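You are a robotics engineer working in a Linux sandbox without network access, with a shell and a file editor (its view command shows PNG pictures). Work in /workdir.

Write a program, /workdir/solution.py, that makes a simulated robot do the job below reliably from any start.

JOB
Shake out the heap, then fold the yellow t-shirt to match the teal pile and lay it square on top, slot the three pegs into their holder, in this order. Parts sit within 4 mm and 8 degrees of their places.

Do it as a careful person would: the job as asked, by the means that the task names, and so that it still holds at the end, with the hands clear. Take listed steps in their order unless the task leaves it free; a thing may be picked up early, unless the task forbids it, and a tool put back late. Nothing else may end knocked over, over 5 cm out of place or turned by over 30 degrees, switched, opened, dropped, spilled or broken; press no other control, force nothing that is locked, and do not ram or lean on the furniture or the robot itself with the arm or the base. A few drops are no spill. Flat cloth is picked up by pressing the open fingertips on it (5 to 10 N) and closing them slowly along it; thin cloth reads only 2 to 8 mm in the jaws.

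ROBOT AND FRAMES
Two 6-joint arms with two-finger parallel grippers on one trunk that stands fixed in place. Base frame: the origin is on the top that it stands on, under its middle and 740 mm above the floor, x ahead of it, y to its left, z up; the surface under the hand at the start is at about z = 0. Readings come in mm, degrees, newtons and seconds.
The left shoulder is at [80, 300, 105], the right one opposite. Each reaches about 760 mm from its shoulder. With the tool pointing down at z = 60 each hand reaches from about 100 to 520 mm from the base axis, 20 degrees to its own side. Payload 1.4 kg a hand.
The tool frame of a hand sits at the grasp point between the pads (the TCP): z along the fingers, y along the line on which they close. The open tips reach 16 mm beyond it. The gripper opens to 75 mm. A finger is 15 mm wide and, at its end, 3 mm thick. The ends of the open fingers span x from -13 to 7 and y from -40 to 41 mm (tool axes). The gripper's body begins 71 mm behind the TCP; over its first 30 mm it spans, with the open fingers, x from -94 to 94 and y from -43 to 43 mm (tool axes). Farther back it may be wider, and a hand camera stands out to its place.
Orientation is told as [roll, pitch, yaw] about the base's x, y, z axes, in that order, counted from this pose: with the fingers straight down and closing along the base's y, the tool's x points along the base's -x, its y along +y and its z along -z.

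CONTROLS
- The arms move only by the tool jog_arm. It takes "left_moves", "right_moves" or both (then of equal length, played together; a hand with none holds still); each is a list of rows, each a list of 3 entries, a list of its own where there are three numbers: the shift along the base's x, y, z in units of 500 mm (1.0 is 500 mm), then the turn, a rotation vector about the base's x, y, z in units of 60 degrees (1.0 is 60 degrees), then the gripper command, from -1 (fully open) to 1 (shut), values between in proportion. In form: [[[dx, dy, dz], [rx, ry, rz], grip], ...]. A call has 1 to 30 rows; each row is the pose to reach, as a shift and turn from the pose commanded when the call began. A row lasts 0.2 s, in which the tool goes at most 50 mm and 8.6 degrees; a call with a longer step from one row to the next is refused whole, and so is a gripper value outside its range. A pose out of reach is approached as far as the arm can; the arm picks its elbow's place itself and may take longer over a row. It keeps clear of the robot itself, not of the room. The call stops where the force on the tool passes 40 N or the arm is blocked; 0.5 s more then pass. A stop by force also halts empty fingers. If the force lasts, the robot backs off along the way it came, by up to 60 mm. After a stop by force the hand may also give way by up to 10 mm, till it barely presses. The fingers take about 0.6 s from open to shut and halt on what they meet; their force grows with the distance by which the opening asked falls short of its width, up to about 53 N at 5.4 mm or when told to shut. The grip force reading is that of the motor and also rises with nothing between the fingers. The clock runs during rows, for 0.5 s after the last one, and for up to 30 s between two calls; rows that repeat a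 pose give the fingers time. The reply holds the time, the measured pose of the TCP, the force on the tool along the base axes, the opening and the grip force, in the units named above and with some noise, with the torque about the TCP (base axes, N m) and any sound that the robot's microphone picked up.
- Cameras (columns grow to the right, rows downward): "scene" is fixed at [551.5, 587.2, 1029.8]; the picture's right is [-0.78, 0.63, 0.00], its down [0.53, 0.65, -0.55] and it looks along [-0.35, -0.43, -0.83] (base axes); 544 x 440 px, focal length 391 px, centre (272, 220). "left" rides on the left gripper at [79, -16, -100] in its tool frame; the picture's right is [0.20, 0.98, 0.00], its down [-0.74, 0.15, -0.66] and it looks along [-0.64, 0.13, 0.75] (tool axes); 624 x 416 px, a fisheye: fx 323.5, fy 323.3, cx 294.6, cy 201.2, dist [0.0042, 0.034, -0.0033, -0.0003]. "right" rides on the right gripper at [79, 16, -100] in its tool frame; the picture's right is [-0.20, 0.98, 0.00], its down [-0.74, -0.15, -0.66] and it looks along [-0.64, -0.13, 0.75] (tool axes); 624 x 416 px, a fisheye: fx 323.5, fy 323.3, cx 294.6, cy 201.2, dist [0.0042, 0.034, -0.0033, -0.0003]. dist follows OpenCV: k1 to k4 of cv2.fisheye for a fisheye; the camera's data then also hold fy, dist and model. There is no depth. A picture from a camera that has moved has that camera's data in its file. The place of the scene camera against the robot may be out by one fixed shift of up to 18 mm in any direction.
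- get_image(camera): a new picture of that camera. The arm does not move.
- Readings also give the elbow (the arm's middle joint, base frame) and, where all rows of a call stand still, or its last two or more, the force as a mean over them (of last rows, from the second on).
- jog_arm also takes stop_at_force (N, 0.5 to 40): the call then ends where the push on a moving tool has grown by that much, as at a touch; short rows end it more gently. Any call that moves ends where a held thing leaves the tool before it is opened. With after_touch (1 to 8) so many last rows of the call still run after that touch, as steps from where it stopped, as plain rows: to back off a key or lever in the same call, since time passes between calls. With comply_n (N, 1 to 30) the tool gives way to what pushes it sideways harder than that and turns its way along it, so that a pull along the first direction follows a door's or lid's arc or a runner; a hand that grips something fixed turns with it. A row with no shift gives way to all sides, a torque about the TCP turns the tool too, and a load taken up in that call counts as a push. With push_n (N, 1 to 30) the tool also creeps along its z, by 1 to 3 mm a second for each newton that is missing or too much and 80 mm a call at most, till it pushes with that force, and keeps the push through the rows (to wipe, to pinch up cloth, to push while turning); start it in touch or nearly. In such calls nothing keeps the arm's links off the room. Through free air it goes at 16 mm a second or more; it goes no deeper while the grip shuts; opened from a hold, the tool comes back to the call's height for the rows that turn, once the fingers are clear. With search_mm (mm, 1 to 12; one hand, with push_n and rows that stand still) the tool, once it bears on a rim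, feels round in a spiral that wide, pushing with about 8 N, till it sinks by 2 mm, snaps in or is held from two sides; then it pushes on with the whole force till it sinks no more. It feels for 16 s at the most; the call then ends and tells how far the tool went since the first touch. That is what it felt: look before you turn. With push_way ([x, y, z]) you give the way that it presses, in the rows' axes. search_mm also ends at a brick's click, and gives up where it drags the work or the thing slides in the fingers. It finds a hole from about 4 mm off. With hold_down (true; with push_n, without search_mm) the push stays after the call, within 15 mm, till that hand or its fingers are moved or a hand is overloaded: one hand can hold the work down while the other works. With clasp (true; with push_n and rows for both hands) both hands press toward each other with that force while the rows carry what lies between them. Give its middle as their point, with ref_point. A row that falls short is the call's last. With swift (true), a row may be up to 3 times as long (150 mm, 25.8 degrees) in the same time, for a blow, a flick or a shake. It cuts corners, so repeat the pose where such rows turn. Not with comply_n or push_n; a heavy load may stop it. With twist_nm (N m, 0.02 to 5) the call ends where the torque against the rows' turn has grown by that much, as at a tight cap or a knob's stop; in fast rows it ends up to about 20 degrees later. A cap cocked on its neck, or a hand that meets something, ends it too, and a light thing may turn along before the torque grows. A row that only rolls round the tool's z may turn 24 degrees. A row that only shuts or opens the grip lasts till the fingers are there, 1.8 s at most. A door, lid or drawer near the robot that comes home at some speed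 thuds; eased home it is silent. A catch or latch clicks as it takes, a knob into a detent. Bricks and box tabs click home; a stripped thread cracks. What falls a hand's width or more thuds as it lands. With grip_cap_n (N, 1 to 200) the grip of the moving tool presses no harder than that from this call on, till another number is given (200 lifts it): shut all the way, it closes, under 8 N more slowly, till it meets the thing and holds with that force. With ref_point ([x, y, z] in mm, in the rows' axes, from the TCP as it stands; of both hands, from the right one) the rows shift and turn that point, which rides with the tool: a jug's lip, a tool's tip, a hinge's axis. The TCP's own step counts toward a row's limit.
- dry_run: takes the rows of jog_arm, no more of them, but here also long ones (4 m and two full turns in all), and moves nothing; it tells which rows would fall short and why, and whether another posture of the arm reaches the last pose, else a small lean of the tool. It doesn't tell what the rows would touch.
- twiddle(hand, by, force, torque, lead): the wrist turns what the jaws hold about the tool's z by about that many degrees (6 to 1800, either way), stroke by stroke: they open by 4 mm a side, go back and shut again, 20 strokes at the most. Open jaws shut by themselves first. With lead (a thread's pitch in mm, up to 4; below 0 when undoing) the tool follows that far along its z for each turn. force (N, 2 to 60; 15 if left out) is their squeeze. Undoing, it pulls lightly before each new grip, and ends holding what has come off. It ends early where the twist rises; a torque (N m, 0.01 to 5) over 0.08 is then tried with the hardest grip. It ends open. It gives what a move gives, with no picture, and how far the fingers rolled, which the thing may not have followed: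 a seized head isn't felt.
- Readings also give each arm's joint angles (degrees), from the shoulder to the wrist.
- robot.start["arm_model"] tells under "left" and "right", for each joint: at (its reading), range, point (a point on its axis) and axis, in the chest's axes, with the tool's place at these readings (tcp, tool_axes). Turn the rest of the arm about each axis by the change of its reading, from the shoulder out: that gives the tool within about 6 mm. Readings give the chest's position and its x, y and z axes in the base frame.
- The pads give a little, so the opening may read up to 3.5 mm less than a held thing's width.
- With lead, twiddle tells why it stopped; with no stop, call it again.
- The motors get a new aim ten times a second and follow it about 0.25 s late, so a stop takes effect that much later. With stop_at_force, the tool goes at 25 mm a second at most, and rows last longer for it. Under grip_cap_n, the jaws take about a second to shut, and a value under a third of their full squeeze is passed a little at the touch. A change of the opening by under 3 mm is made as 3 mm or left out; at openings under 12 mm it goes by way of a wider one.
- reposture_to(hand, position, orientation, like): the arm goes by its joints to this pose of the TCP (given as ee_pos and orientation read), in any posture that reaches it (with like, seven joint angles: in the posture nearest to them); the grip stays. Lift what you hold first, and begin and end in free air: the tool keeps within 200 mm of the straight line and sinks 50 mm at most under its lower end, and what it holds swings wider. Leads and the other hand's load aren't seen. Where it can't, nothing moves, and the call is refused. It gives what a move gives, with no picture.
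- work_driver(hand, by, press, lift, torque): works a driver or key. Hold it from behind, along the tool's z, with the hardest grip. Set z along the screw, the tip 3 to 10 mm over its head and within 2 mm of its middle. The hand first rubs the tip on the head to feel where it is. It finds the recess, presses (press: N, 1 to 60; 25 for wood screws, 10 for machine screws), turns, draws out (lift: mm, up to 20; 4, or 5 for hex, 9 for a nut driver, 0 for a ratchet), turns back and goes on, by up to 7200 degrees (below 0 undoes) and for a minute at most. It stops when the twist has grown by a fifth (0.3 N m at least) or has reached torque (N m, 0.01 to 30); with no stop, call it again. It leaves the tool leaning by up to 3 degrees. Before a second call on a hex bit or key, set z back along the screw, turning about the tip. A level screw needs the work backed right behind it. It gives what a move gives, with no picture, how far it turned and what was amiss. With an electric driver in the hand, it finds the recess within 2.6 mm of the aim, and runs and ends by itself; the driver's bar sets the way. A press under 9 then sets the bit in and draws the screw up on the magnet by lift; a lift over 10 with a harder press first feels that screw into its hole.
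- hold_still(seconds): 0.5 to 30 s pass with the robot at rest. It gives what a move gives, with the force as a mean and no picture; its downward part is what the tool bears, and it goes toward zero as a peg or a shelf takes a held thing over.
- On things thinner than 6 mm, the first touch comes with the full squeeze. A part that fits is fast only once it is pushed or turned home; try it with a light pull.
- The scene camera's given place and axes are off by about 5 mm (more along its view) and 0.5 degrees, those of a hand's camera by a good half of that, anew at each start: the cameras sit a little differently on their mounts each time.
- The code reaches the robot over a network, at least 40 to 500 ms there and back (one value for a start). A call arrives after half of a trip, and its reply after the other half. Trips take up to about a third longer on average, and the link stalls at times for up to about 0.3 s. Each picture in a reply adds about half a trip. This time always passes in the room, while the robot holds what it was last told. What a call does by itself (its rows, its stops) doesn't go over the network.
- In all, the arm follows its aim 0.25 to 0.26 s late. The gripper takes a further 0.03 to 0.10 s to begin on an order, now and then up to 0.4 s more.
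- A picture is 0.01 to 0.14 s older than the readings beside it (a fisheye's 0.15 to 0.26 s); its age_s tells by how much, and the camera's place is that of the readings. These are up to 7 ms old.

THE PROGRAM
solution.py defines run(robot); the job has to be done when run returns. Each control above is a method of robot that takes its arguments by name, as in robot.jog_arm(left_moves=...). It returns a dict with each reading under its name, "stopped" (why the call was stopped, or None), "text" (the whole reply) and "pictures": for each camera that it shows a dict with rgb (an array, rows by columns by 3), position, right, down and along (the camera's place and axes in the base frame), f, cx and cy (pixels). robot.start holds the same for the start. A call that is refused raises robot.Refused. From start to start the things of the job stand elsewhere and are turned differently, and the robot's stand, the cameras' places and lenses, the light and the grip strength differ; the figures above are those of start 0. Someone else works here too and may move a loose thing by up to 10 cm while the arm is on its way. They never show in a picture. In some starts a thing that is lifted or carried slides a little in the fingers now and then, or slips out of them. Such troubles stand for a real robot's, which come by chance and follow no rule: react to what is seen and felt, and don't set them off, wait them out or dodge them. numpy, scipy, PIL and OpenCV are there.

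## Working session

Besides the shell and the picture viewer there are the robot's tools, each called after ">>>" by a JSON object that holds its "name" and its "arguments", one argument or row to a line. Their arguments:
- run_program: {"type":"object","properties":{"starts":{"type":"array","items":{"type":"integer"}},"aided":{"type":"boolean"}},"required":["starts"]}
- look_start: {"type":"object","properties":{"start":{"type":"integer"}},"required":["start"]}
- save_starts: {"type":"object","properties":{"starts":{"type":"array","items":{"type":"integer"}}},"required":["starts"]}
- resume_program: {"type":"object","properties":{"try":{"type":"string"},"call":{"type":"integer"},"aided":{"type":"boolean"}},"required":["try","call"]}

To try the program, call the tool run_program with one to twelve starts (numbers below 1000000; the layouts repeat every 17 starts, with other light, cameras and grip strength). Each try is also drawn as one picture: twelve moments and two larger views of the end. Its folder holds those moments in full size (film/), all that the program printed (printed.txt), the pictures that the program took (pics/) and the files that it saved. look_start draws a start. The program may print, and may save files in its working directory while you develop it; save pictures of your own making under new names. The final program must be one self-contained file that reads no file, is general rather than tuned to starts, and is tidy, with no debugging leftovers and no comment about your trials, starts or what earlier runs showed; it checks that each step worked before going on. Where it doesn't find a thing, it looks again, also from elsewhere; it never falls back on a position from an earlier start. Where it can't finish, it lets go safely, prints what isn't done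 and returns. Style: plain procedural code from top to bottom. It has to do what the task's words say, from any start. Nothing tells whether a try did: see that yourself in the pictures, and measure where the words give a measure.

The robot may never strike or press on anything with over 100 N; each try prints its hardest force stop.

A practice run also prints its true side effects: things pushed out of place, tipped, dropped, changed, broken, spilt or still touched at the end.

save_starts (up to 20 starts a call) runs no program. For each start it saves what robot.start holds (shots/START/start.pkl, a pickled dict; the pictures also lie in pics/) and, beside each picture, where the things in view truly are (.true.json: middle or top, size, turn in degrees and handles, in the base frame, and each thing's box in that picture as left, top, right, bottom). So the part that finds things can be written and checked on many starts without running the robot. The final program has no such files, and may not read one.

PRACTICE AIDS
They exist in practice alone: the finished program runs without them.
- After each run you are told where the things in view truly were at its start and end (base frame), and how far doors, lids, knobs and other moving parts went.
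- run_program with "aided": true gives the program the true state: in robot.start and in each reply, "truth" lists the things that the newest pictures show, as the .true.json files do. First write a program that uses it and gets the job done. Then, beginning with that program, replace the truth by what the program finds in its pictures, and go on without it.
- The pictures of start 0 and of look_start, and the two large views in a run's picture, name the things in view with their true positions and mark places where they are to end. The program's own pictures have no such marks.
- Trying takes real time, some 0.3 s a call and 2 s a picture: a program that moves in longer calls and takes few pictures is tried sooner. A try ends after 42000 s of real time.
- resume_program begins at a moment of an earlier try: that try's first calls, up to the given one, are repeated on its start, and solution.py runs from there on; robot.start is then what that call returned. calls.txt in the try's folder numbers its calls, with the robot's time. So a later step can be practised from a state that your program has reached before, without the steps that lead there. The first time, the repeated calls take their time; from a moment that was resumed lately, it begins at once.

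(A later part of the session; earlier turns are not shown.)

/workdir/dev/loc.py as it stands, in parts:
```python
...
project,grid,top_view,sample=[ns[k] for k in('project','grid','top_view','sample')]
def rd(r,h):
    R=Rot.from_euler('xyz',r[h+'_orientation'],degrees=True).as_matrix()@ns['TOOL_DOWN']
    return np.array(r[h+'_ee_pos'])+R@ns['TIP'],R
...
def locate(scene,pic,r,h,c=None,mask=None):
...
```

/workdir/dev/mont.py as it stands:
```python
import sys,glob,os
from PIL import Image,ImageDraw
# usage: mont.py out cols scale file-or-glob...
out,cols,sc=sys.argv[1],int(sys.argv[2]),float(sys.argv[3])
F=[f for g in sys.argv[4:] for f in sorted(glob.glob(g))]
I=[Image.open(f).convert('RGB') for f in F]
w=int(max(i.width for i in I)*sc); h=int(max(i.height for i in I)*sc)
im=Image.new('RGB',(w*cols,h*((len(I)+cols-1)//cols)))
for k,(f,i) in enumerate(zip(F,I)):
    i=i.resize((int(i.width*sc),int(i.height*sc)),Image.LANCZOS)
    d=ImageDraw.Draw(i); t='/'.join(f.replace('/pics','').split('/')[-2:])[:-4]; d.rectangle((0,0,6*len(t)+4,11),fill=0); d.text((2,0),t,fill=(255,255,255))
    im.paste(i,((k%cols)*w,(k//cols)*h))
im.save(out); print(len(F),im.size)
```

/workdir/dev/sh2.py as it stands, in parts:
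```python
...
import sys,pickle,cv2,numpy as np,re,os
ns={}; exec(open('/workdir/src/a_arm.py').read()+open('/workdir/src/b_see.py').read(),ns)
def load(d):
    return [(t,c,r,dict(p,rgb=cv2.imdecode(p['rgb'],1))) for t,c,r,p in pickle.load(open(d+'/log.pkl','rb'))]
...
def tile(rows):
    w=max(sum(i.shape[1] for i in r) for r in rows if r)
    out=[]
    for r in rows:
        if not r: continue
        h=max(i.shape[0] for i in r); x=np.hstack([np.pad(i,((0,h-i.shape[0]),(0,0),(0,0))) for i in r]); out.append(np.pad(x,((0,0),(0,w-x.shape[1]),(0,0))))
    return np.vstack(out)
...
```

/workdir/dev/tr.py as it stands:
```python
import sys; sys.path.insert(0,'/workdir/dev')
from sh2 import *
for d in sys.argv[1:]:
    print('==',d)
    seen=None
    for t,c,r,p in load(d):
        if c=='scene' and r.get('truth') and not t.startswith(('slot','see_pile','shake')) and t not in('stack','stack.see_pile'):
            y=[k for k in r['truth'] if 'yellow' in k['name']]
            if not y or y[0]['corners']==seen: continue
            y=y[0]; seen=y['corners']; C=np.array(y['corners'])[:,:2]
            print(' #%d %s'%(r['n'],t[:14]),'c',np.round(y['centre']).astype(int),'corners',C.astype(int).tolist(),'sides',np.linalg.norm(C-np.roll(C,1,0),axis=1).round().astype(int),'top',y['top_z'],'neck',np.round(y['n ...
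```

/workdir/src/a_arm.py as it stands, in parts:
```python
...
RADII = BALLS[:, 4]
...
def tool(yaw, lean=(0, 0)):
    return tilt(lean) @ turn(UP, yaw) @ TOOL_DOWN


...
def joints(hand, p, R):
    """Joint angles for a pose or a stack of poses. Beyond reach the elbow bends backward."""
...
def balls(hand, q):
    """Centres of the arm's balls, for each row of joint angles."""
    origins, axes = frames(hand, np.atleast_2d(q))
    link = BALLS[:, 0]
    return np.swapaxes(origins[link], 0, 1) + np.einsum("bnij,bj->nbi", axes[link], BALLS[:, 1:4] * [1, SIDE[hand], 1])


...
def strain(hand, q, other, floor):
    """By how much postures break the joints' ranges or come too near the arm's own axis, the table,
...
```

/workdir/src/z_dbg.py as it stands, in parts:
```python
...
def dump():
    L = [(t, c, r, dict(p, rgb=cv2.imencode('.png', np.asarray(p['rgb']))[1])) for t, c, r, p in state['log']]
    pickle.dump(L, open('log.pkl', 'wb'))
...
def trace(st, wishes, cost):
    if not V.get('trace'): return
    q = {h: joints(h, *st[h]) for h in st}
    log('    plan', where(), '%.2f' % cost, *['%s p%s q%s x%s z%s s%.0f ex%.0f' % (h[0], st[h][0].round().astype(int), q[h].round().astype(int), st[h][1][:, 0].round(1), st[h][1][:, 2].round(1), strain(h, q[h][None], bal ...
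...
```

View /tmp/a.jpg

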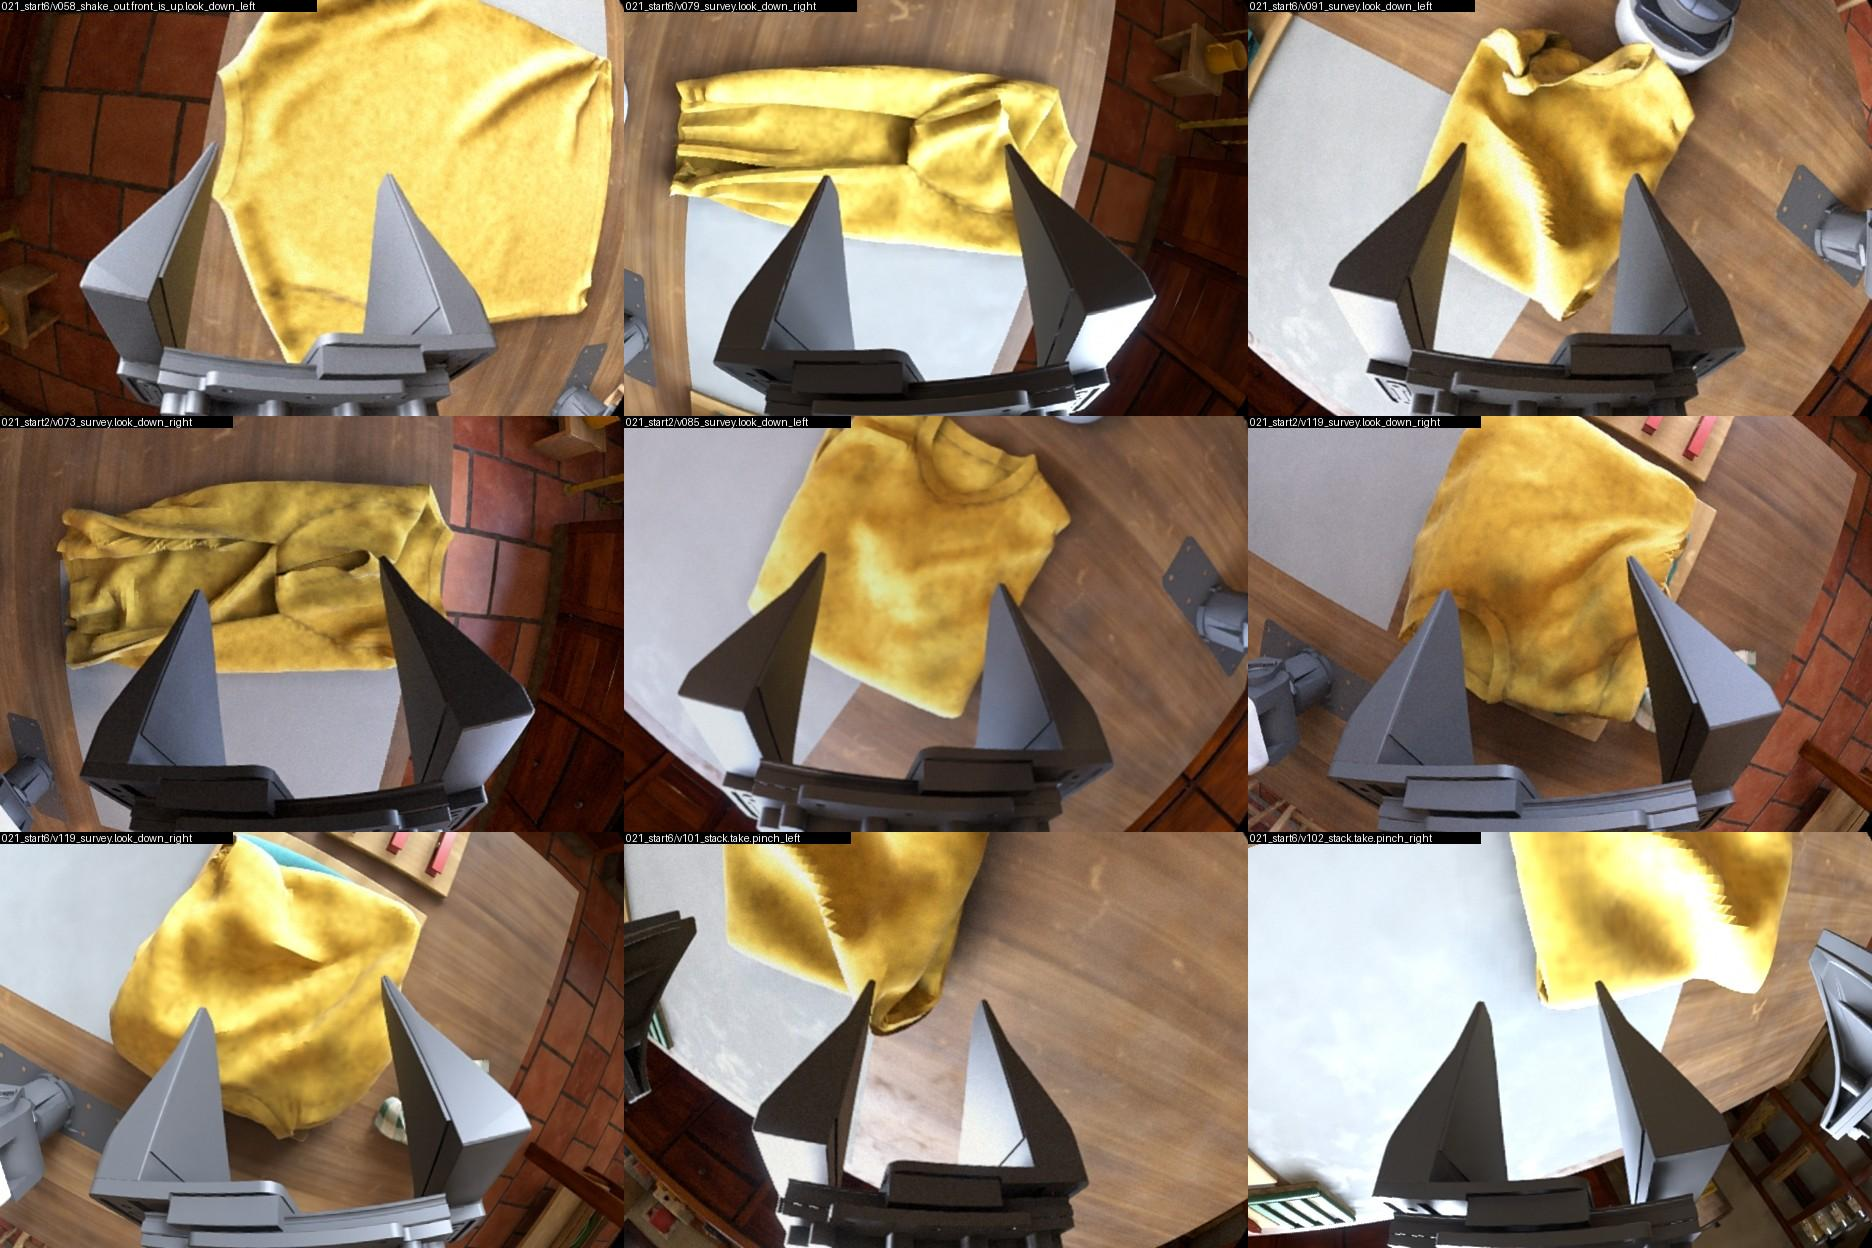

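```bash
cd /workdir; cat > dev/cal.py <<'E'
import sys; sys.path.insert(0,'/workdir/dev')
from loc import *
import pickle
def masker(scene):
    def m(G):
        ok=np.ones(G.shape[:2],bool)
        for z in(1.5,):
            v=top_view(scene,G,z); ok&=~ns['morph'](ns['yellow'](v,2),cv2.MORPH_DILATE,25)
        return ok
    return m
def prep(d):
    L=load(d); out=[]
    for t,cm,r,p in L:
        if cm=='scene': scene=p; continue
        if t=='job': out.append((scene,p,r,cm))
    return out
def clean(p):
    # blank what is not flat table in the hand picture
    rgb=np.float32(p['rgb']); bad=ns['yellow'](rgb,1)|ns['teal'](rgb,1)|ns['green'](rgb,1)&(ns['greenness'](rgb)>.08)
    bad=ns['morph'](ns['morph'](bad,cv2.MORPH_OPEN,3),cv2.MORPH_DILATE,25)
    q=p['rgb'].copy(); q[bad]=0; return dict(p,rgb=q)
if __name__=='__main__':
    init=pickle.load(open('/tmp/calinit.pkl','rb')) if os.path.exists('/tmp/calinit.pkl') else {}
    for s in sys.argv[1:]:
        res=[]; P=prep('/workdir/runs/022_start'+s); ymin=[t for t in P[0][2]['truth'] or [] if 0]
        sh=150 if int(s)%17 in(0,12,14) else 0
        for scene,p,r,h in P:
            m0=masker(scene); m=lambda G: m0(G)&(G[...,1]>-300+sh)
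            o=locate(scene,clean(p),r,h,init.get((s,r['n'])),m)
            if o: res.append(dict(s=s,n=r['n'],h=h,q=np.array(r[h+'_joint angles']),pose=rd(r,h),c=o[0],rms=o[2],cnt=o[3],H=o[4],eye=np.array(p['position']),scene={k:scene[k] for k in('position','right','down','along')}))
        pickle.dump(res,open('/tmp/cal_%s.pkl'%s,'wb')); print(s,len(res),np.percentile([x['rms'] for x in res],[25,50,75]).round(3),flush=True)
E
rm -f /tmp/calinit.pkl; (python dev/cal.py 1 4 8 13 15 16 & python dev/cal.py 12 2 3 5 0 6; wait); python - <<'E'
import pickle,numpy as np
np.set_printoptions(suppress=True,linewidth=200)
for x in pickle.load(open('/tmp/cal_1.pkl','rb'))[:30]: print(x['n'],x['q'].round(),x['c'].round(1),round(x['rms'],3),x['cnt'])
E
```

```text
Traceback (most recent call last):
  File "/workdir/dev/cal.py", line 29, in <module>
    o=locate(scene,clean(p),r,h,init.get((s,r['n'])),m)
                   ~~~~~^^^
  File "/workdir/dev/cal.py", line 19, in clean
    rgb=np.float32(p['rgb']); bad=ns['yellow'](rgb,1)|ns['teal'](rgb,1)|ns['green'](rgb,1)&(ns['greenness'](rgb)>.08)
                                                                        ~~^^^^^^^^^
KeyError: 'green'
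Traceback (most recent call last):
  File "/workdir/dev/cal.py", line 29, in <module>
    o=locate(scene,clean(p),r,h,init.get((s,r['n'])),m)
                   ~~~~~^^^
  File "/workdir/dev/cal.py", line 19, in clean
    rgb=np.float32(p['rgb']); bad=ns['yellow'](rgb,1)|ns['teal'](rgb,1)|ns['green'](rgb,1)&(ns['greenness'](rgb)>.08)
                                                                        ~~^^^^^^^^^
KeyError: 'green'
Traceback (most recent call last):
  File "<stdin>", line 3, in <module>
FileNotFoundError: [Errno 2] No such file or directory: '/tmp/cal_1.pkl'
```

```bash
cd /workdir; sed -i "s#open('/workdir/src/b_see.py').read(),ns)#open('/workdir/src/b_see.py').read()+open('/workdir/src/e_pegs.py').read(),ns)#" dev/sh2.py; (python dev/cal.py 1 4 8 13 15 16 & python dev/cal.py 12 2 3 5 0 6; wait); python - <<'E'
import pickle,numpy as np
np.set_printoptions(suppress=True,linewidth=200)
for x in pickle.load(open('/tmp/cal_1.pkl','rb'))[:30]: print(x['n'],x['q'].round(),x['c'].round(1),round(x['rms'],3),x['cnt'])
E
```

```text
12 62 [0.022 0.026 0.034]
1 61 [0.014 0.017 0.022]
2 61 [0.019 0.022 0.03 ]
4 62 [0.021 0.027 0.035]
3 61 [0.023 0.03  0.042]
8 60 [0.017 0.019 0.029]
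5 61 [0.017 0.021 0.032]
13 61 [0.013 0.018 0.025]
0 60 [0.018 0.021 0.026]
15 61 [0.02  0.028 0.037]
6 61 [0.02  0.026 0.042]
16 61 [0.02  0.028 0.043]
7 [ 53.  36.   0.  69.  81.  89. 101.] [ 6.8 -6.  -0.3  1.2 -0.5  2.6] 0.013 8639
10 [ 69. -24.   0. 126.  54.  90. -99.] [ 7.7 11.  -0.1  0.3  0.2  3.1] 0.015 5724
13 [ 79.   5.   0. 117.  61. 102. -77.] [ 8.2 11.9  5.  -0.4 -2.5  3.3] 0.018 8351
16 [65. 44.  0. 49. 82. 89. 55.] [-1.3 -6.6  5.9  0.7  0.5  2.8] 0.019 6564
19 [ 63.   6.   0.  96.  69.  83. -68.] [ 1.6  9.9 -0.9  0.7 -0.6  3. ] 0.014 6380
22 [ 62.  24.   0.  81.  71.  78. -99.] [ 7.5  7.1  2.5  1.8 -1.   2.6] 0.015 7250
25 [ 64.   5.   0.  99.  71.  92. 101.] [ 8.3 -2.1 -0.8  0.9  0.8  2.1] 0.023 6774
28 [ 70.  10.   0. 106.  41.  80. -83.] [ 9.9  8.8  5.4  1.4 -0.7  2.4] 0.018 5971
31 [  48.   43.    0.   54.   77.  100. -108.] [ 2.7  5.9  2.6  0.4 -1.1  3. ] 0.016 5679
34 [ 59.  37.   0.  70.  80. 100.  10.] [ 51.2 -46.1   1.   26.9  24.8  -8.3] 0.054 6510
37 [ 53.  20.   0.  80.  76.  86. -68.] [ 2.2  6.1  2.   1.5 -0.3  2.4] 0.024 6741
40 [ 74.  15.   0.  98.  44. 102. -69.] [6.7 7.7 0.5 0.5 0.7 2.4] 0.018 6694
43 [ 50.   1.   0. 116.  68.  86.  15.] [-0.9 -0.2  0.7  0.8 -0.7  3.5] 0.02 7689
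46 [ 64.  11.   0.  96.  53.  75. -24.] [ 2.5  0.  -0.2  5.3  1.5  1.9] 0.024 5849
49 [ 62.  -4.   0. 110.  69.  92. 108.] [ 7.9  2.7  2.  -1.8  1.   0.8] 0.027 5909
52 [ 72.  10.   0.  92.  73.  93. -56.] [ 3.8  9.8  0.4  0.7 -0.5  2.6] 0.014 6493
55 [ 55.   5.   0. 116.  43.  72. 112.] [ 9.9 -3.7  2.   1.4  2.1  2.6] 0.014 7740
58 [ 56.  -6.   0. 102.  81.  94. -26.] [-40.9   6.7  -1.1  10.6   3.8   8. ] 0.035 3916
61 [67. 21.  0. 95. 64. 96. 29.] [-10.8   2.4   9.1  -1.7  -8.7   1.8] 0.035 7070
64 [ 63.  34.   0.  74.  52.  75. -74.] [ 5.6  5.7 -2.2  2.3  0.6  1.5] 0.012 6418
67 [ 74.  -4.   0.  97.  77.  97. -21.] [-1.2  4.9  3.4  2.2 -1.1  1.9] 0.031 3928
70 [ 74.   7.   0. 107.  43. 102. -80.] [ 8.8  9.1  1.3 -0.3  1.3  2.6] 0.017 6749
73 [46. 13.  0. 90. 72. 66. 53.] [ 2.8 -1.7  2.2  1.4  1.3  2.7] 0.018 7429
76 [69. 26.  0. 84. 66. 85. 16.] [-5.4  8.1  2.2 -3.3 -2.7  0.9] 0.033 6658
79 [60. 11.  0. 99. 66. 87. 52.] [ 3.6  0.5  1.  -0.3  2.8  2.6] 0.025 8285
82 [  44.   21.    0.  107.    3.  129. -111.] [ 0.8 20.5 -1.8  1.  -0.8  0.5] 0.015 2050
85 [ 53.  34.   0.  72.  80.  89. 100.] [ 7.7 -5.2 -0.3  1.2 -0.7  2.7] 0.013 8653
88 [ 69. -23.   0. 127.  51.  90. -99.] [ 8.1 11.2  0.3  0.3  0.3  3.1] 0.016 5900
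91 [ 79.   5.   0. 117.  61. 101. -77.] [ 8.  11.3  4.4 -0.1 -2.5  3.2] 0.018 8327
94 [64. 44.  0. 48. 83. 89. 54.] [ 1.4 -6.1  2.6  1.5  1.1  3.2] 0.019 6667
```

```bash
cd /workdir; cat > dev/calfit.py <<'E'
import sys; sys.path.insert(0,'/workdir/dev')
from sh2 import *
import pickle,glob
np.set_printoptions(suppress=True,linewidth=220,precision=2)
S=[1,4,8,13,15,16,12,2,3,5,0,6]
D=sum([pickle.load(open('/tmp/cal_%d.pkl'%s,'rb')) for s in S],[])
k=np.pi/180
def axes_of(h,q):
    o,A=ns['frames'](h,q[None]); o=o[:,0]; A=A[:,0]
    base=ns['at'](ns['BASE'][h],105); y=A[0][:,1]
    return [(base,np.array([0,0,1.])),(o[0],y),(o[1],y),(o[2],y),(o[3],-A[2][:,0]),(o[3],A[4][:,2])],o,A
def twist(o,a,p): return np.r_[np.cross(a,p-o)*k,a]
def scene_cols(x):
    sc=x['scene']; e=np.array(sc['position']); p=x['pose'][0]; g0=np.r_[(p[:2]+x['eye'][:2])/2,0]
    cols=[]
    for i in range(6):
        d=np.zeros(6); d[i]=1; Q=cv2.Rodrigues(d[3:]*k*.1)[0]
        def f(g):
            r=Q@(g-e); e2=e+d[:3]*.1; return (e2-r*e2[2]/r[2]-g)[:2]/.1
        J=np.array([(f(g0+[50,0,0])-f(g0-[50,0,0]))/100,(f(g0+[0,50,0])-f(g0-[0,50,0]))/100]).T
        sc_=np.trace(J)/2; yaw=(J[1,0]-J[0,1])/2
        cols.append(np.r_[f(g0)+J@(p[:2]-g0[:2]),sc_*x['eye'][2],0,0,yaw/k])
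    return np.array(cols).T
def feats(x):
    h=x['h']; p,R=x['pose']; q=ns['joints'](h,p,R); ax,o,A=axes_of(h,q)
    J=np.array([twist(*a,p) for a in ax]).T
    M=np.array([np.r_[R[:,i],0,0,0] for i in range(3)]+[twist(x['eye'],R[:,i],p) for i in range(3)]).T
    masses=[((o[0]+o[1])/2,1.2),(o[1],.5),((o[1]+o[2])/2,.9),(o[2],.4),(o[3],.4),(p-R[:,2]*105+R[:,0]*10,.8)]
    first=[0,0,1,3,4,5]
    tq=np.array([sum(a@np.cross(r-oo,[0,0,-m*9.81e-3]) for r,m in masses[f:]) for (oo,a),f in zip(ax,first)])
    return J,M,scene_cols(x),tq,q
F=[feats(x) for x in D]
def solve(mode,train=None):
    G=12+6+6; n=G+len(S)*(6+24+12)
    rows=[];
    for x,(J,M,Sc,tq,q) in zip(D,F):
        A=np.zeros((6,n)); b=G+S.index(int(x['s']))*42; hb=b+6+(x['h']=='right')*18
        A[:,:6]=J*tq; A[:,6:12]=J*np.tanh(tq/np.array([1,.5,.5,.08,.08,.03])); A[:,12+6*(x['h']=='right'):18+6*(x['h']=='right')]=J
        A[:,b:b+6]=Sc; A[:,hb:hb+6]=J; A[:,hb+6:hb+12]=M; A[:,hb+12:hb+18]=J*(tq-[0,6,4,.2,0,0])
        rows.append(A)
    rows=np.array(rows); c=np.array([x['c'] for x in D])
    prior=np.r_[[mode['k']]*6,[mode['b']]*6,[mode['g']]*12,np.tile(np.r_[[12,12,12,.5,.5,.5],np.tile(np.r_[[mode['o']]*6,[2,2,2,.4,.4,.4],np.array([.01,.05,.05,.3,.3,.3])*mode['ks']],2)],len(S))]
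    W=np.array([np.linalg.cholesky(np.linalg.inv(np.linalg.inv(x['H'])*.3**2+np.diag([1.5,1.5,1.5,.3,.3,.3])**2)).T for x in D])
    A=W@rows; y=(W@c[...,None])[...,0]; w=np.array([1/(1+(np.linalg.norm(x['c'][3:])/6)**4) for x in D])
    tr=np.ones(len(D)) if train is None else train
    for _ in range(8):
        Aw=(A*np.sqrt(w*tr)[:,None,None]).reshape(-1,n); z=np.linalg.solve(Aw.T@Aw+np.diag(1/prior**2),Aw.T@(y*np.sqrt(w*tr)[:,None]).ravel())
        e=y-A@z; r=np.linalg.norm(e,axis=1); w=1/(1+(r/3.5)**4)
    return z,rows@z,c,r,w,G
if __name__=='__main__':
    for name,m in dict(full=dict(k=3,b=2,g=2,o=1.5,ks=1),noks=dict(k=3,b=2,g=2,o=1.5,ks=.01),nograv=dict(k=1e-3,b=1e-3,g=2,o=1.5,ks=.01),nooff=dict(k=3,b=2,g=2,o=.01,ks=.01)).items():
        z,pred,c,r,w,G=solve(m); good=w>.3
        print(name,'median r %.2f good %.2f'%(np.median(r),good.mean()),'mad',np.median(abs(c-pred),0)*1.48,'raw',np.median(abs(c),0)*1.48)
        if name=='full':
            print(' k',z[:6],'\n b',z[6:12],'\n g',z[12:18],z[18:24])
            for i,s in enumerate(S): b=G+i*42; print(s,'scene',z[b:b+6].round(1),'L',z[b+6:b+12].round(1),'R',z[b+24:b+30].round(1),'ksL',z[b+19:b+22],'ksR',z[b+37:b+40])
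            pickle.dump({(x['s'],x['n']):p for x,p in zip(D,pred)},open('/tmp/calinit.pkl','wb'))
E
python dev/calfit.py;  (python dev/cal.py 1 4 8 13 15 16 & python dev/cal.py 12 2 3 5 0 6; wait) >/dev/null; python dev/calfit.py
```

```text
full median r 2.84 good 0.61 mad [4.24 4.61 5.49 1.62 1.66 0.94] raw [10.44 16.13  6.51  2.86  2.44  2.27]
 k [ 0.    0.01 -0.37  1.04  0.87 -1.62] 
 b [ 0.   -0.11  1.19  0.   -0.12  0.06] 
 g [ 0.26  0.19  0.61  1.1  -0.32  0.44] [ 0.08  0.2   0.58  0.76 -0.34 -0.3 ]
1 scene [ 5.   3.5  2.8 -0.  -0.4 -0.7] L [ 0.1 -0.1 -0.2 -0.3  1.  -3.6] R [ 0.5 -0.1 -0.2 -1.8  0.5 -1.8] ksL [ 0.01  0.   -0.03] ksR [ 0.02  0.01 -0.04]
4 scene [ 9.1 28.2  2.8  0.2 -0.8  1.3] L [-1.9 -0.5 -0.2 -2.4 -1.7 -1.5] R [-2.7  0.4 -0.5  3.   2.3 -0.2] ksL [0.05 0.   0.05] ksR [-0.03  0.    0.23]
8 scene [-9.3  4.1  2.8  0.3  0.3 -1.2] L [ 2.3  0.1  1.1  3.5 -1.4  1.7] R [ 0.9 -0.4  0.4 -1.3  1.7  0.1] ksL [-0.01  0.   -0.06] ksR [-0.02 -0.02 -0.18]
13 scene [15.3 14.9 -7.3 -0.5 -0.6  0.9] L [-1.5 -0.3  0.5 -1.2  0.1  0.1] R [-0.6  0.1  0.1  2.3 -2.4 -1. ] ksL [-0.01  0.   -0.12] ksR [-0.01  0.01 -0.  ]
15 scene [-13.8  -3.9  14.5   0.1  -0.   -0.6] L [ 1.5  0.4  0.3 -0.4 -2.  -1.6] R [ 0.1 -0.4  0.  -1.2  0.6  0.7] ksL [-0.09  0.01  0.15] ksR [0.05 0.   0.05]
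16 scene [ 9.6  2.8  8.7 -0.3  0.1 -0.3] L [0.  0.1 0.1 0.8 1.  4.1] R [-0.4  0.2 -0.3  1.1  0.8  3.9] ksL [ 0.01 -0.    0.05] ksR [ 0.01 -0.01  0.06]
12 scene [  2.5 -15.5  15.   -0.2   0.1  -1. ] L [ 1.1 -0.7  0.3  1.6 -0.2  1.6] R [ 1.2 -0.3  0.6 -1.7  0.5  0.9] ksL [-0.02  0.01  0.29] ksR [ 0.05 -0.   -0.02]
2 scene [ 7.7 12.8 -0.3 -0.1 -0.4  0.3] L [-1.3 -0.1 -0.1 -0.9  2.  -0.2] R [ 0.2  0.9  0.   0.2 -1.4 -1.9] ksL [-0.03  0.01  0.06] ksR [-0.05 -0.01 -0.23]
3 scene [ 5.7 -0.5  7.1  0.2 -0.1  0.4] L [-1.5  0.5 -0.7 -0.1  1.8  1.6] R [-0.7 -0.9  1.1  1.7 -0.9  0.7] ksL [-0.04 -0.01 -0.25] ksR [-0.02  0.01 -0.  ]
5 scene [ 9.3 -3.5  6.1 -0.1 -0.2 -0.2] L [0.7 0.3 0.2 1.2 1.  1.3] R [ 1.   0.2 -0.3 -0.3  0.2 -1. ] ksL [0.02 0.01 0.19] ksR [0.05 0.01 0.07]
0 scene [ 2.8 -9.9 11.7 -0.2  0.2  0.5] L [-0.4  0.  -0.  -0.5  0.1 -1.4] R [-0.3  0.6 -0.8  1.6 -0.6  1.1] ksL [-0.   -0.    0.03] ksR [-0.01 -0.01  0.05]
6 scene [ 6.9 -3.3  5.5 -0.1  0.3 -0.6] L [ 1.   0.4 -0.8 -0.8 -1.9 -1.9] R [ 1.  -0.4  0.1 -3.1 -1.5 -1.8] ksL [ 0.07 -0.01  0.  ] ksR [ 0.02 -0.01 -0.35]
noks median r 2.91 good 0.61 mad [4.29 4.74 5.4  1.68 1.72 0.94] raw [10.44 16.13  6.51  2.86  2.44  2.27]
nograv median r 2.99 good 0.60 mad [4.34 4.62 5.42 1.7  1.67 0.94] raw [10.44 16.13  6.51  2.86  2.44  2.27]
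nooff median r 5.66 good 0.39 mad [7.07 6.91 6.09 2.46 2.11 1.16] raw [10.44 16.13  6.51  2.86  2.44  2.27]
full median r 2.56 good 0.67 mad [3.82 4.15 4.98 1.44 1.54 0.88] raw [10.13 15.61  6.32  3.07  2.37  2.1 ]
 k [ 0.    0.01 -0.41  1.03  0.93 -1.9 ] 
 b [ 0.   -0.12  1.28  0.02 -0.13  0.1 ] 
 g [ 0.26  0.23  0.58  1.17 -0.32  0.43] [ 0.14  0.13  0.71  0.72 -0.37 -0.28]
1 scene [ 7.5  3.   3.9 -0.  -0.3 -0.7] L [ 0.1 -0.2 -0.  -0.3  1.2 -3.6] R [ 0.5  0.  -0.1 -2.1  0.6 -1.7] ksL [ 0.01 -0.   -0.05] ksR [ 0.01  0.02 -0.04]
4 scene [ 7.4 26.8  3.7  0.2 -0.9  1.3] L [-1.8 -0.5 -0.1 -2.5 -1.6 -1.5] R [-2.8  0.4 -0.6  2.9  2.2 -0.3] ksL [0.05 0.   0.06] ksR [-0.02  0.    0.22]
8 scene [-13.    0.2   4.6   0.4   0.2  -1.6] L [ 2.2 -0.1  0.9  3.8 -1.5  1.3] R [ 1.2 -0.5  0.8 -1.4  1.7  0. ] ksL [ 0.01 -0.   -0.1 ] ksR [-0.01 -0.01 -0.1 ]
13 scene [15.7 12.7 -8.6 -0.4 -0.5  0.8] L [-1.5 -0.4  0.5 -1.2  0.2  0.1] R [-0.5  0.3 -0.2  2.5 -2.5 -0.9] ksL [-0.02  0.   -0.13] ksR [ 0.01  0.01 -0.03]
15 scene [-13.5  -3.8  12.4   0.1   0.   -0.6] L [ 1.7  0.3  0.2 -0.3 -2.2 -1.4] R [-0.  -0.6  0.3 -1.5  0.9  0.6] ksL [-0.07  0.    0.03] ksR [0.03 0.01 0.09]
16 scene [ 9.   2.5 10.1 -0.3  0.  -0.4] L [0.  0.  0.3 0.7 1.  4.1] R [-0.5  0.2 -0.3  1.1  0.8  3.9] ksL [ 0.   -0.    0.04] ksR [ 0.   -0.01  0.09]
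12 scene [  1.6 -17.5  13.   -0.1   0.1  -1. ] L [ 0.9 -0.4  0.1  1.7 -0.2  1.4] R [ 1.1 -0.4  0.7 -1.7  0.7  1. ] ksL [-0.01  0.    0.25] ksR [ 0.04 -0.   -0.05]
2 scene [ 7.9 12.6  0.2 -0.2 -0.3  0.3] L [-1.3 -0.1 -0.2 -0.8  2.3 -0.1] R [ 0.4  0.9 -0.2  0.3 -1.7 -1.6] ksL [-0.04  0.   -0.05] ksR [-0.04 -0.01 -0.2 ]
3 scene [ 9.1  1.7  7.1  0.3 -0.   0.5] L [-1.7  0.9 -1.2  0.   1.9  1.7] R [-0.9 -0.5  0.8  2.  -1.   0.7] ksL [-0.03 -0.02 -0.22] ksR [-0.03  0.01  0.02]
5 scene [ 8.9 -3.8  8.2 -0.  -0.3 -0.2] L [0.7 0.2 0.3 1.1 0.9 1.4] R [ 0.9  0.3 -0.4 -0.1  0.3 -1.1] ksL [0.02 0.01 0.2 ] ksR [0.04 0.01 0.09]
0 scene [ 4.8 -9.6 12.  -0.2  0.2  0.5] L [-0.4 -0.2  0.3 -0.7  0.  -1.4] R [-0.3  0.5 -0.8  1.7 -0.6  1.1] ksL [ 0.01 -0.    0.02] ksR [-0.   -0.01  0.11]
6 scene [ 5.3 -3.8  5.1 -0.2  0.3 -0.7] L [ 1.2  0.4 -0.7 -0.8 -2.2 -1.9] R [ 1.1 -0.5  0.3 -3.3 -1.5 -1.8] ksL [ 0.06 -0.01 -0.02] ksR [-0.   -0.01 -0.24]
noks median r 2.59 good 0.67 mad [3.8  4.14 5.08 1.47 1.56 0.89] raw [10.13 15.61  6.32  3.07  2.37  2.1 ]
nograv median r 2.66 good 0.66 mad [3.88 4.13 5.2  1.43 1.56 0.9 ] raw [10.13 15.61  6.32  3.07  2.37  2.1 ]
nooff median r 5.44 good 0.42 mad [6.52 6.24 5.63 2.47 2.01 1.13] raw [10.13 15.61  6.32  3.07  2.37  2.1 ]
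```

```bash
cd /workdir; python dev/mont.py /tmp/a.jpg 4 0.75 "runs/021_start2/v09[56]*" "runs/021_start2/v101*" "runs/021_start2/v10[678]*" "runs/021_start2/v11[012]*" runs/021_start2/v119* runs/021_start2/v121* ; grep -n -A75 "see_pile t" runs/021_start2/log.txt | sed -n '/#8[5-9]/,$p' | grep -v "^--" | head -90 | cut -c1-220
```

```text
11 (1872, 990)
```

View /tmp/a.jpg

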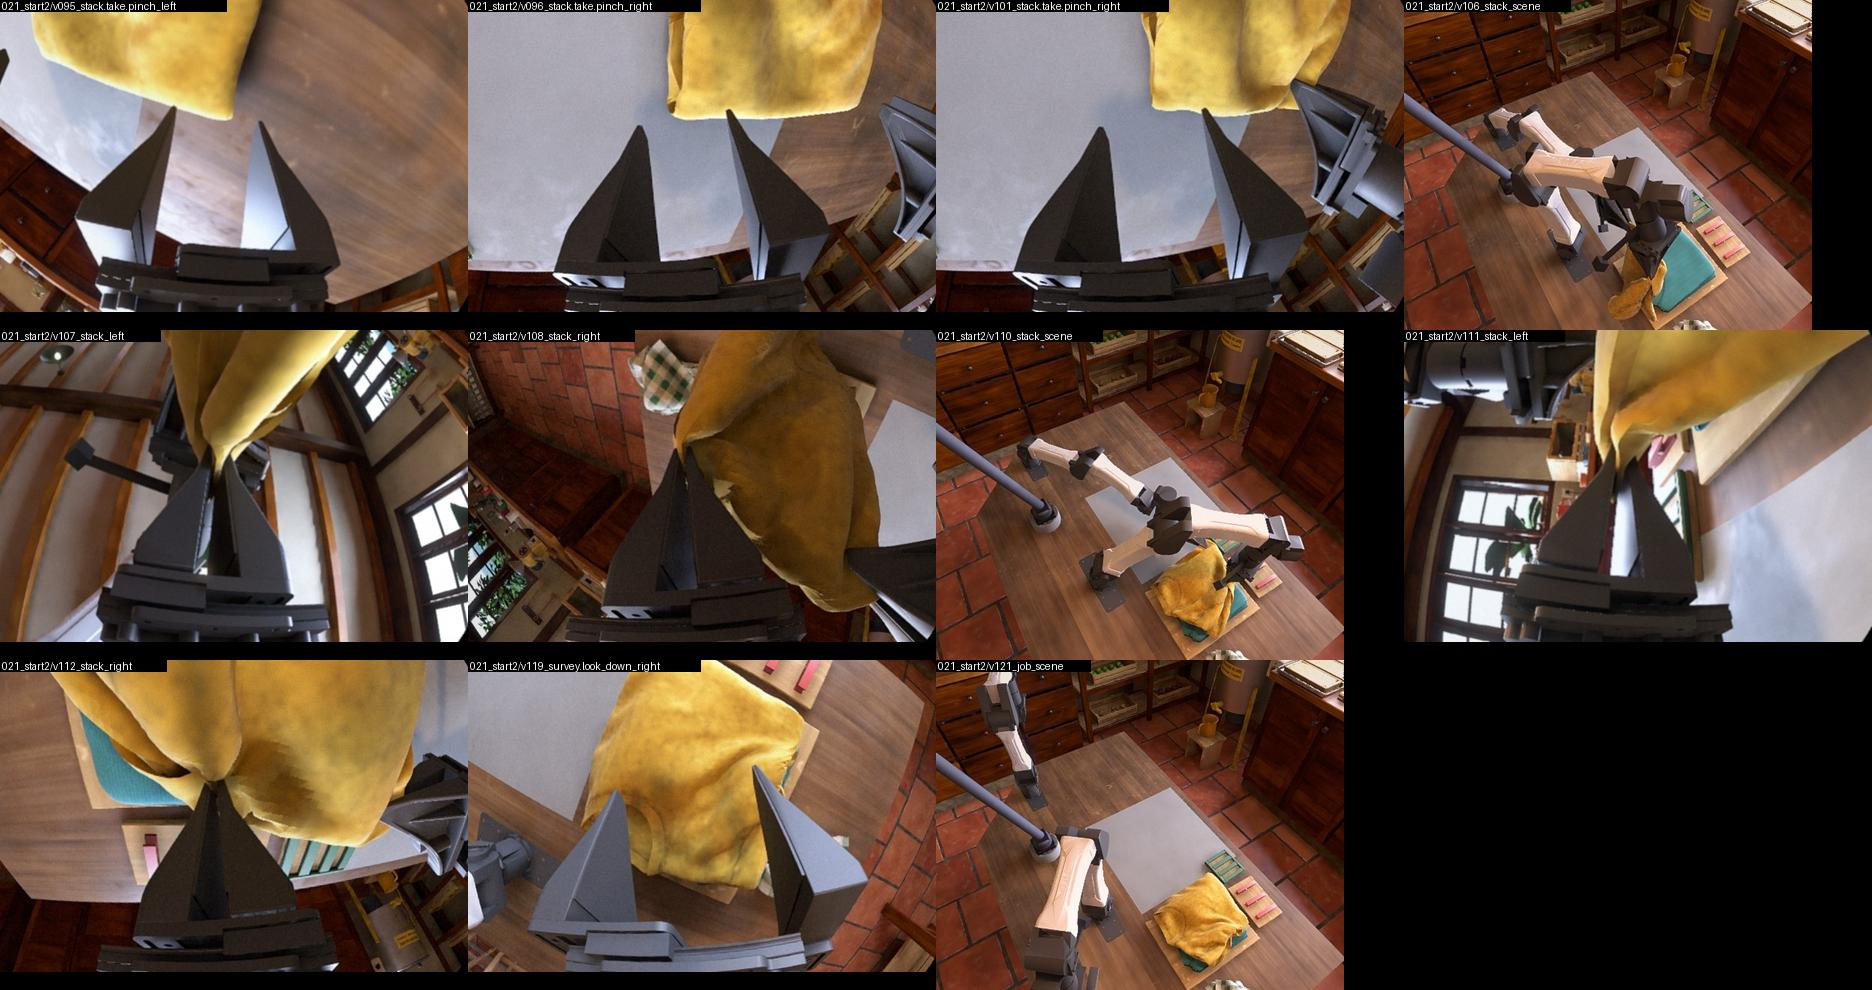

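```bash
cd /workdir; cat > /tmp/t1.py <<'E'
import sys; sys.path.insert(0,'/workdir/dev')
from sh2 import *
globals().update({k:v for k,v in ns.items() if not k.startswith('__')})
np.set_printoptions(suppress=True,linewidth=200,precision=1)
def show(L,Rr):
    ql,qr=joints('left',*L),joints('right',*Rr); a,b=balls('left',ql),balls('right',qr)
    d=np.linalg.norm(a[0][:,None]-b[0],axis=-1)-RADII[:,None]-RADII; i,j=np.unravel_index(d.argmin(),d.shape)
    return 'gap %.0f balls %d %d'%(d.min(),i,j),ql.round(),qr.round(),strain('left',ql[None],None,0).round(),strain('right',qr[None],None,0).round()
for s in(20,60,100):
  for lean in(6,40):
    for z in(3,55):
      for pit in(0,15):
        L=np.array([498,225,3.]),tool(0,(0,-lean)); Rr=np.array([160+s,150,z*1.]),tool(0,(pit,-3))
        print(s,lean,z,pit,*show(L,Rr))
E
python /tmp/t1.py; grep -n "fold_side" runs/021_start6/log.txt | head; sed -n '/#59 /,/#67 /p' runs/021_start6/log.txt | cut -c1-200
```

```text
20 6 3 0 gap -0 balls 0 7 [-7. 52. 53. 74. -6. -7.] [71. 56. 47. 80. -1. 71.] [0.] [0.]
20 6 3 15 gap -30 balls 0 7 [-7. 52. 53. 74. -6. -7.] [ 76.  49.  57.  73. -15.  76.] [0.] [0.]
20 6 55 0 gap -26 balls 1 7 [-7. 52. 53. 74. -6. -7.] [71. 61. 25. 97. -1. 71.] [0.] [195.]
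20 6 55 15 gap -11 balls 0 7 [-7. 52. 53. 74. -6. -7.] [ 76.  51.  44.  85. -15.  76.] [0.] [5.]
20 40 3 0 gap 16 balls 0 7 [  5.  55.  58.  71. -40.   7.] [71. 56. 47. 80. -1. 71.] [0.] [0.]
20 40 3 15 gap -4 balls 0 7 [  5.  55.  58.  71. -40.   7.] [ 76.  49.  57.  73. -15.  76.] [0.] [0.]
20 40 55 0 gap 8 balls 1 7 [  5.  55.  58.  71. -40.   7.] [71. 61. 25. 97. -1. 71.] [0.] [195.]
20 40 55 15 gap 13 balls 0 7 [  5.  55.  58.  71. -40.   7.] [ 76.  51.  44.  85. -15.  76.] [0.] [5.]
60 6 3 0 gap 7 balls 1 7 [-7. 52. 53. 74. -6. -7.] [66. 63. 33. 87. -1. 66.] [0.] [15.]
60 6 3 15 gap -9 balls 0 7 [-7. 52. 53. 74. -6. -7.] [ 72.  53.  52.  74. -15.  71.] [0.] [0.]
60 6 55 0 gap -29 balls 1 7 [-7. 52. 53. 74. -6. -7.] [ 66.  69.   9. 104.  -1.  66.] [0.] [472.]
60 6 55 15 gap -26 balls 1 7 [-7. 52. 53. 74. -6. -7.] [ 72.  55.  35.  88. -15.  71.] [0.] [26.]
60 40 3 0 gap 24 balls 1 7 [  5.  55.  58.  71. -40.   7.] [66. 63. 33. 87. -1. 66.] [0.] [15.]
60 40 3 15 gap 10 balls 0 7 [  5.  55.  58.  71. -40.   7.] [ 72.  53.  52.  74. -15.  71.] [0.] [0.]
60 40 55 0 gap 7 balls 1 7 [  5.  55.  58.  71. -40.   7.] [ 66.  69.   9. 104.  -1.  66.] [0.] [472.]
60 40 55 15 gap 10 balls 1 7 [  5.  55.  58.  71. -40.   7.] [ 72.  55.  35.  88. -15.  71.] [0.] [26.]
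100 6 3 0 gap 11 balls 1 5 [-7. 52. 53. 74. -6. -7.] [62. 75. 10. 98. -1. 62.] [0.] [345.]
100 6 3 15 gap -5 balls 1 7 [-7. 52. 53. 74. -6. -7.] [ 67.  57.  43.  77. -15.  67.] [0.] [0.]
100 6 55 0 gap -2 balls 1 7 [-7. 52. 53. 74. -6. -7.] [ 62.  74.   2. 107.  -1.  62.] [0.] [709.]
100 6 55 15 gap -45 balls 1 7 [-7. 52. 53. 74. -6. -7.] [ 67.  67.  13.  98. -15.  67.] [0.] [246.]
100 40 3 0 gap 39 balls 1 7 [  5.  55.  58.  71. -40.   7.] [62. 75. 10. 98. -1. 62.] [0.] [345.]
100 40 3 15 gap 16 balls 1 7 [  5.  55.  58.  71. -40.   7.] [ 67.  57.  43.  77. -15.  67.] [0.] [0.]
100 40 55 0 gap 28 balls 1 7 [  5.  55.  58.  71. -40.   7.] [ 62.  74.   2. 107.  -1.  62.] [0.] [709.]
100 40 55 15 gap -4 balls 1 7 [  5.  55.  58.  71. -40.   7.] [ 67.  67.  13.  98. -15.  67.] [0.] [246.]
186:#59 fold_sides.fold_side.take t 110.2 wall 4100  
195:#62 fold_sides.fold_side.take t 112.4 wall 4119  
198:#63 fold_sides.fold_side.take t 115.1 wall 4213  
203:#64 fold_sides.fold_side.fold t 118.9 wall 4411  
206:#65 fold_sides.fold_side.fold t 120.9 wall 4515  
210:#66 fold_sides.see_shirt.park t 123.9 wall 4540  
218:#68 fold_sides.fold_side.take t 128.0 wall 4555  
227:#71 fold_sides.fold_side.take t 130.2 wall 4590  
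230:#72 fold_sides.fold_side.take t 133.2 wall 4710  
235:#73 fold_sides.fold_side.fold t 138.2 wall 4897  
#59 fold_sides.fold_side.take t 110.2 wall 4100  
    left [470.5 266.3  63. ] err [ 3. -4.  6.] [-6.2, 0.2, 5.5] F [0.7, 0.5, 1.1] w 36.0
    right [139.7 130.2  66.4] err [-2. -3.  2.] [-3.2, -33.2, 36.9] F [0.3, 0.2, 1.9] w 37.4
  TRUTH #60 ('peg h', [497.0, -395.0, 8.0], 90.0, 0) ('red p', [497.0, -587.0, 17.0], 90.0, 0) ('red p', [497.0, -540.0, 17.0], 90.0, 0) ('red p', [497.0, -493.0, 17.0], 90.0, 0)
  refine left [458. 269.] guess [9. 2.] shift [-11.  -3.] agreed 0.96
    snap 0
  TRUTH #61 ('peg h', [497.0, -395.0, 8.0], 90.0, 0) ('red p', [497.0, -587.0, 17.0], 90.0, 0) ('red p', [497.0, -540.0, 17.0], 90.0, 0) ('red p', [497.0, -493.0, 17.0], 90.0, 0)
  refine right [154. 155.] guess [ 3. -8.] shift [  0. -22.] agreed 0.97
    snap 3
#62 fold_sides.fold_side.take t 112.4 wall 4119  
    left [446.9 263.1   3. ] err [-1.  1. -2.] [-6.0, 0.2, 4.7] F [2.0, 0.5, 0.5] w 36.0
    right [158.5 123.1  12. ] err [ 3. -1. -0.] [-3.6, -31.5, 29.6] F [-0.8, 1.0, 0.3] w 37.4
#63 fold_sides.fold_side.take t 115.1 wall 4213  
    left [446.4 247.7  -0.8] err [-2.  3. -2.] [-5.6, 0.5, 4.4] F [2.7, 1.9, 10.3] w 1.7
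    right [168.9 117.7   7.5] err [ 2. 11. -4.] [-1.4, -33.5, 27.5] F [-2.7, 2.3, 7.8] w 2.9
  fold left radius 123 start [446. 248.  -1.] goal [474.  -1.  12.]
  fold right radius 29 start [169. 118.   8.] goal [166.  49.  12.]
#64 fold_sides.fold_side.fold t 118.9 wall 4411  
    left [473.2  -2.8   8.9] err [-0. -2. -3.] [-5.6, -11.3, 5.9] F [-3.9, 2.3, 0.0] w 1.6
    right [165.2  42.4   9. ] err [-0. -7. -3.] [32.0, 0.6, -7.5] F [1.4, 2.5, 1.2] w 2.7
#65 fold_sides.fold_side.fold t 120.9 wall 4515  
    left [478.5 -31.6  66.1] err [ 3. -0. -4.] [-11.4, -17.4, 8.0] F [4.5, -2.3, 1.2] w 17.6
    right [159.6  11.6  68.9] err [-1. -3. -4.] [32.1, 0.6, -8.4] F [1.1, 2.0, -0.5] w 18.7
  fly [-40, -28, 29, -20, -16]
#66 fold_sides.see_shirt.park t 123.9 wall 4540  
    left [145.7 537.9 154.1] err [0. 3. 4.] [0.2, -12.6, 70.5] F [0.3, 2.0, 2.2] w 17.6
    right [ 145.1 -537.2  151.5] err [-0. -2.  2.] [0.2, -12.4, -70.3] F [0.2, 1.7, -1.2] w 18.7
  TRUTH #67 ('peg h', [497.0, -395.0, 8.0], 90.0, 0) ('red p', [497.0, -587.0, 17.0], 90.0, 0) ('red p', [497.0, -540.0, 17.0], 90.0, 0) ('red p', [497.0, -493.0, 17.0], 90.0, 0) ('laund', [289.0, -48
```

```bash
cd /workdir; python dev/mont.py /tmp/a.jpg 6 0.5 $(for s in 1 13 16 12 2 6 8 15 5 3 0; do ls runs/021_start$s/*survey.look_down* | head -3 | awk '{print} END{for(i=NR;i<3;i++)print "runs/021_start1/v002_see_pile_scene.jpg"}'; done); for s in 1 13 16 12 2 6 8 15 5 3 0; do echo $s $(grep -E "  packet|edges" runs/021_start$s/log.txt | tr -s ' '); done; python dev/tr.py runs/021_start{13,16,12,8,15,5,3,0} | grep -E "==|half|job" | cut -c1-200
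```

```text
33 (1872, 1320)
1 edges left [106. 73.] edges right [ 90. 113.] edges left [103. 77.] packet [240. -7.] -2.2 188.0 241.0 fill 0.92
13 edges left [91. 67.] edges right [ 84. 106.] edges left [104. 73.] packet [267. -15.] 3.5 200.0 231.0 fill 0.84
16 edges left [91. 67.] edges right [85. 79.] edges left [93. 69.] packet [213. -7.] 5.6 233.0 207.0 fill 0.82
12 edges left [71. 57.]
2 edges left [81. 71.] edges right [92. 98.] edges left [97. 81.] packet [231. -10.] 10.4 243.0 222.0 fill 0.88
6 edges left [103. 68.] edges right [84. 77.] edges left [102. 70.] packet [172. -34.] -0.0 244.0 204.0 fill 0.81
8 edges left [76. 56.]
15 edges left [90. 66.] edges right [88. 86.] edges left [94. 70.] packet [475. 25.] 4.6 220.0 201.0 fill 0.87
5 edges right [75. 90.]
3 edges left [71. 61.]
0 edges left [94. 74.] edges right [103. 136.] edges left [99. 82.] packet [511. 82.] 16.1 196.0 242.0 fill 0.69
== runs/021_start13
 #78 fold_in_half.s c [259 -13  16] corners [[322, 104], [150, 55], [169, -120], [357, -95]] sides [202 179 176 190] top 60.0 neck [227  -4  38] {}
 #112 job c [ 274 -504   67] corners [[190, -397], [171, -596], [359, -594], [369, -419]] sides [180 200 188 175] top 105.0 neck [ 186 -470   51] {}
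== runs/021_start16
 #88 fold_in_half.s c [230  -6  17] corners [[315, 95], [145, 73], [170, -102], [329, -94]] sides [190 171 177 159] top 47.0 neck [219   5  38] {}
 #121 job c [ 281 -483   60] corners [[184, -365], [182, -586], [374, -554], [395, -398]] sides [214 221 195 157] top 90.0 neck [ 166 -449   52] {}
== runs/021_start12
 #78 job c [390  11   6] corners [[544, 173], [142, 51], [225, -193], [572, -64]] sides [239 420 258 370] top 28.0 neck [563 111   2] {}
== runs/021_start8
 #83 job c [389 -47   6] corners [[566, 88], [144, 17], [187, -218], [549, -160]] sides [249 428 239 367] top 33.0 neck [579  15   2] {}
 #175 job c [388 -46   6] corners [[566, 88], [144, 17], [187, -218], [548, -158]] sides [247 428 239 366] top 33.0 neck [579  15   2] {}
== runs/021_start15
 #78 fold_in_half.s c [467  10  15] corners [[561, 103], [361, 88], [397, -84], [580, -41]] sides [145 201 176 188] top 59.0 neck [572  28   2] {}
 #112 job c [ 315 -490   63] corners [[226, -372], [187, -560], [379, -584], [406, -396]] sides [182 192 193 190] top 108.0 neck [ 200 -433   51] {}
 #254 job c [ 315 -490   63] corners [[227, -372], [187, -560], [379, -585], [406, -396]] sides [181 192 194 191] top 108.0 neck [ 200 -433   51] {}
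== runs/021_start5
 #88 job c [378  -5  13] corners [[473, 177], [170, 71], [162, -77], [566, -52]] sides [247 321 148 405] top 60.0 neck [567 -23   2] {}
 #235 job c [378  -6  13] corners [[452, 185], [170, 71], [162, -77], [566, -52]] sides [263 304 148 405] top 60.0 neck [567 -23   2] {}
== runs/021_start3
 #69 job c [396 -22   9] corners [[562, 79], [165, 47], [170, -131], [579, -97]] sides [177 398 178 410] top 37.0 neck [596 -10   2] {}
 #245 job c [293 408  24] corners [[425, 449], [128, 519], [108, 291], [485, 347]] sides [118 305 229 381] top 145.0 neck [466 342   2] {}
== runs/021_start0
 #99 fold_in_half.s c [477 114  17] corners [[565, 241], [388, 185], [451, -12], [582, 8]] sides [234 186 207 133] top 59.0 neck [506 135   2] {}
 #132 job c [ 335 -350   65] corners [[410, -266], [227, -219], [269, -460], [390, -458]] sides [193 189 245 121] top 110.0 neck [ 293 -326   72] {}ls: cannot access 'runs/021_start12/*survey.look_down*': No such file or directory
ls: cannot access 'runs/021_start8/*survey.look_down*': No such file or directory
ls: cannot access 'runs/021_start5/*survey.look_down*': No such file or directory
ls: cannot access 'runs/021_start3/*survey.look_down*': No such file or directory
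```

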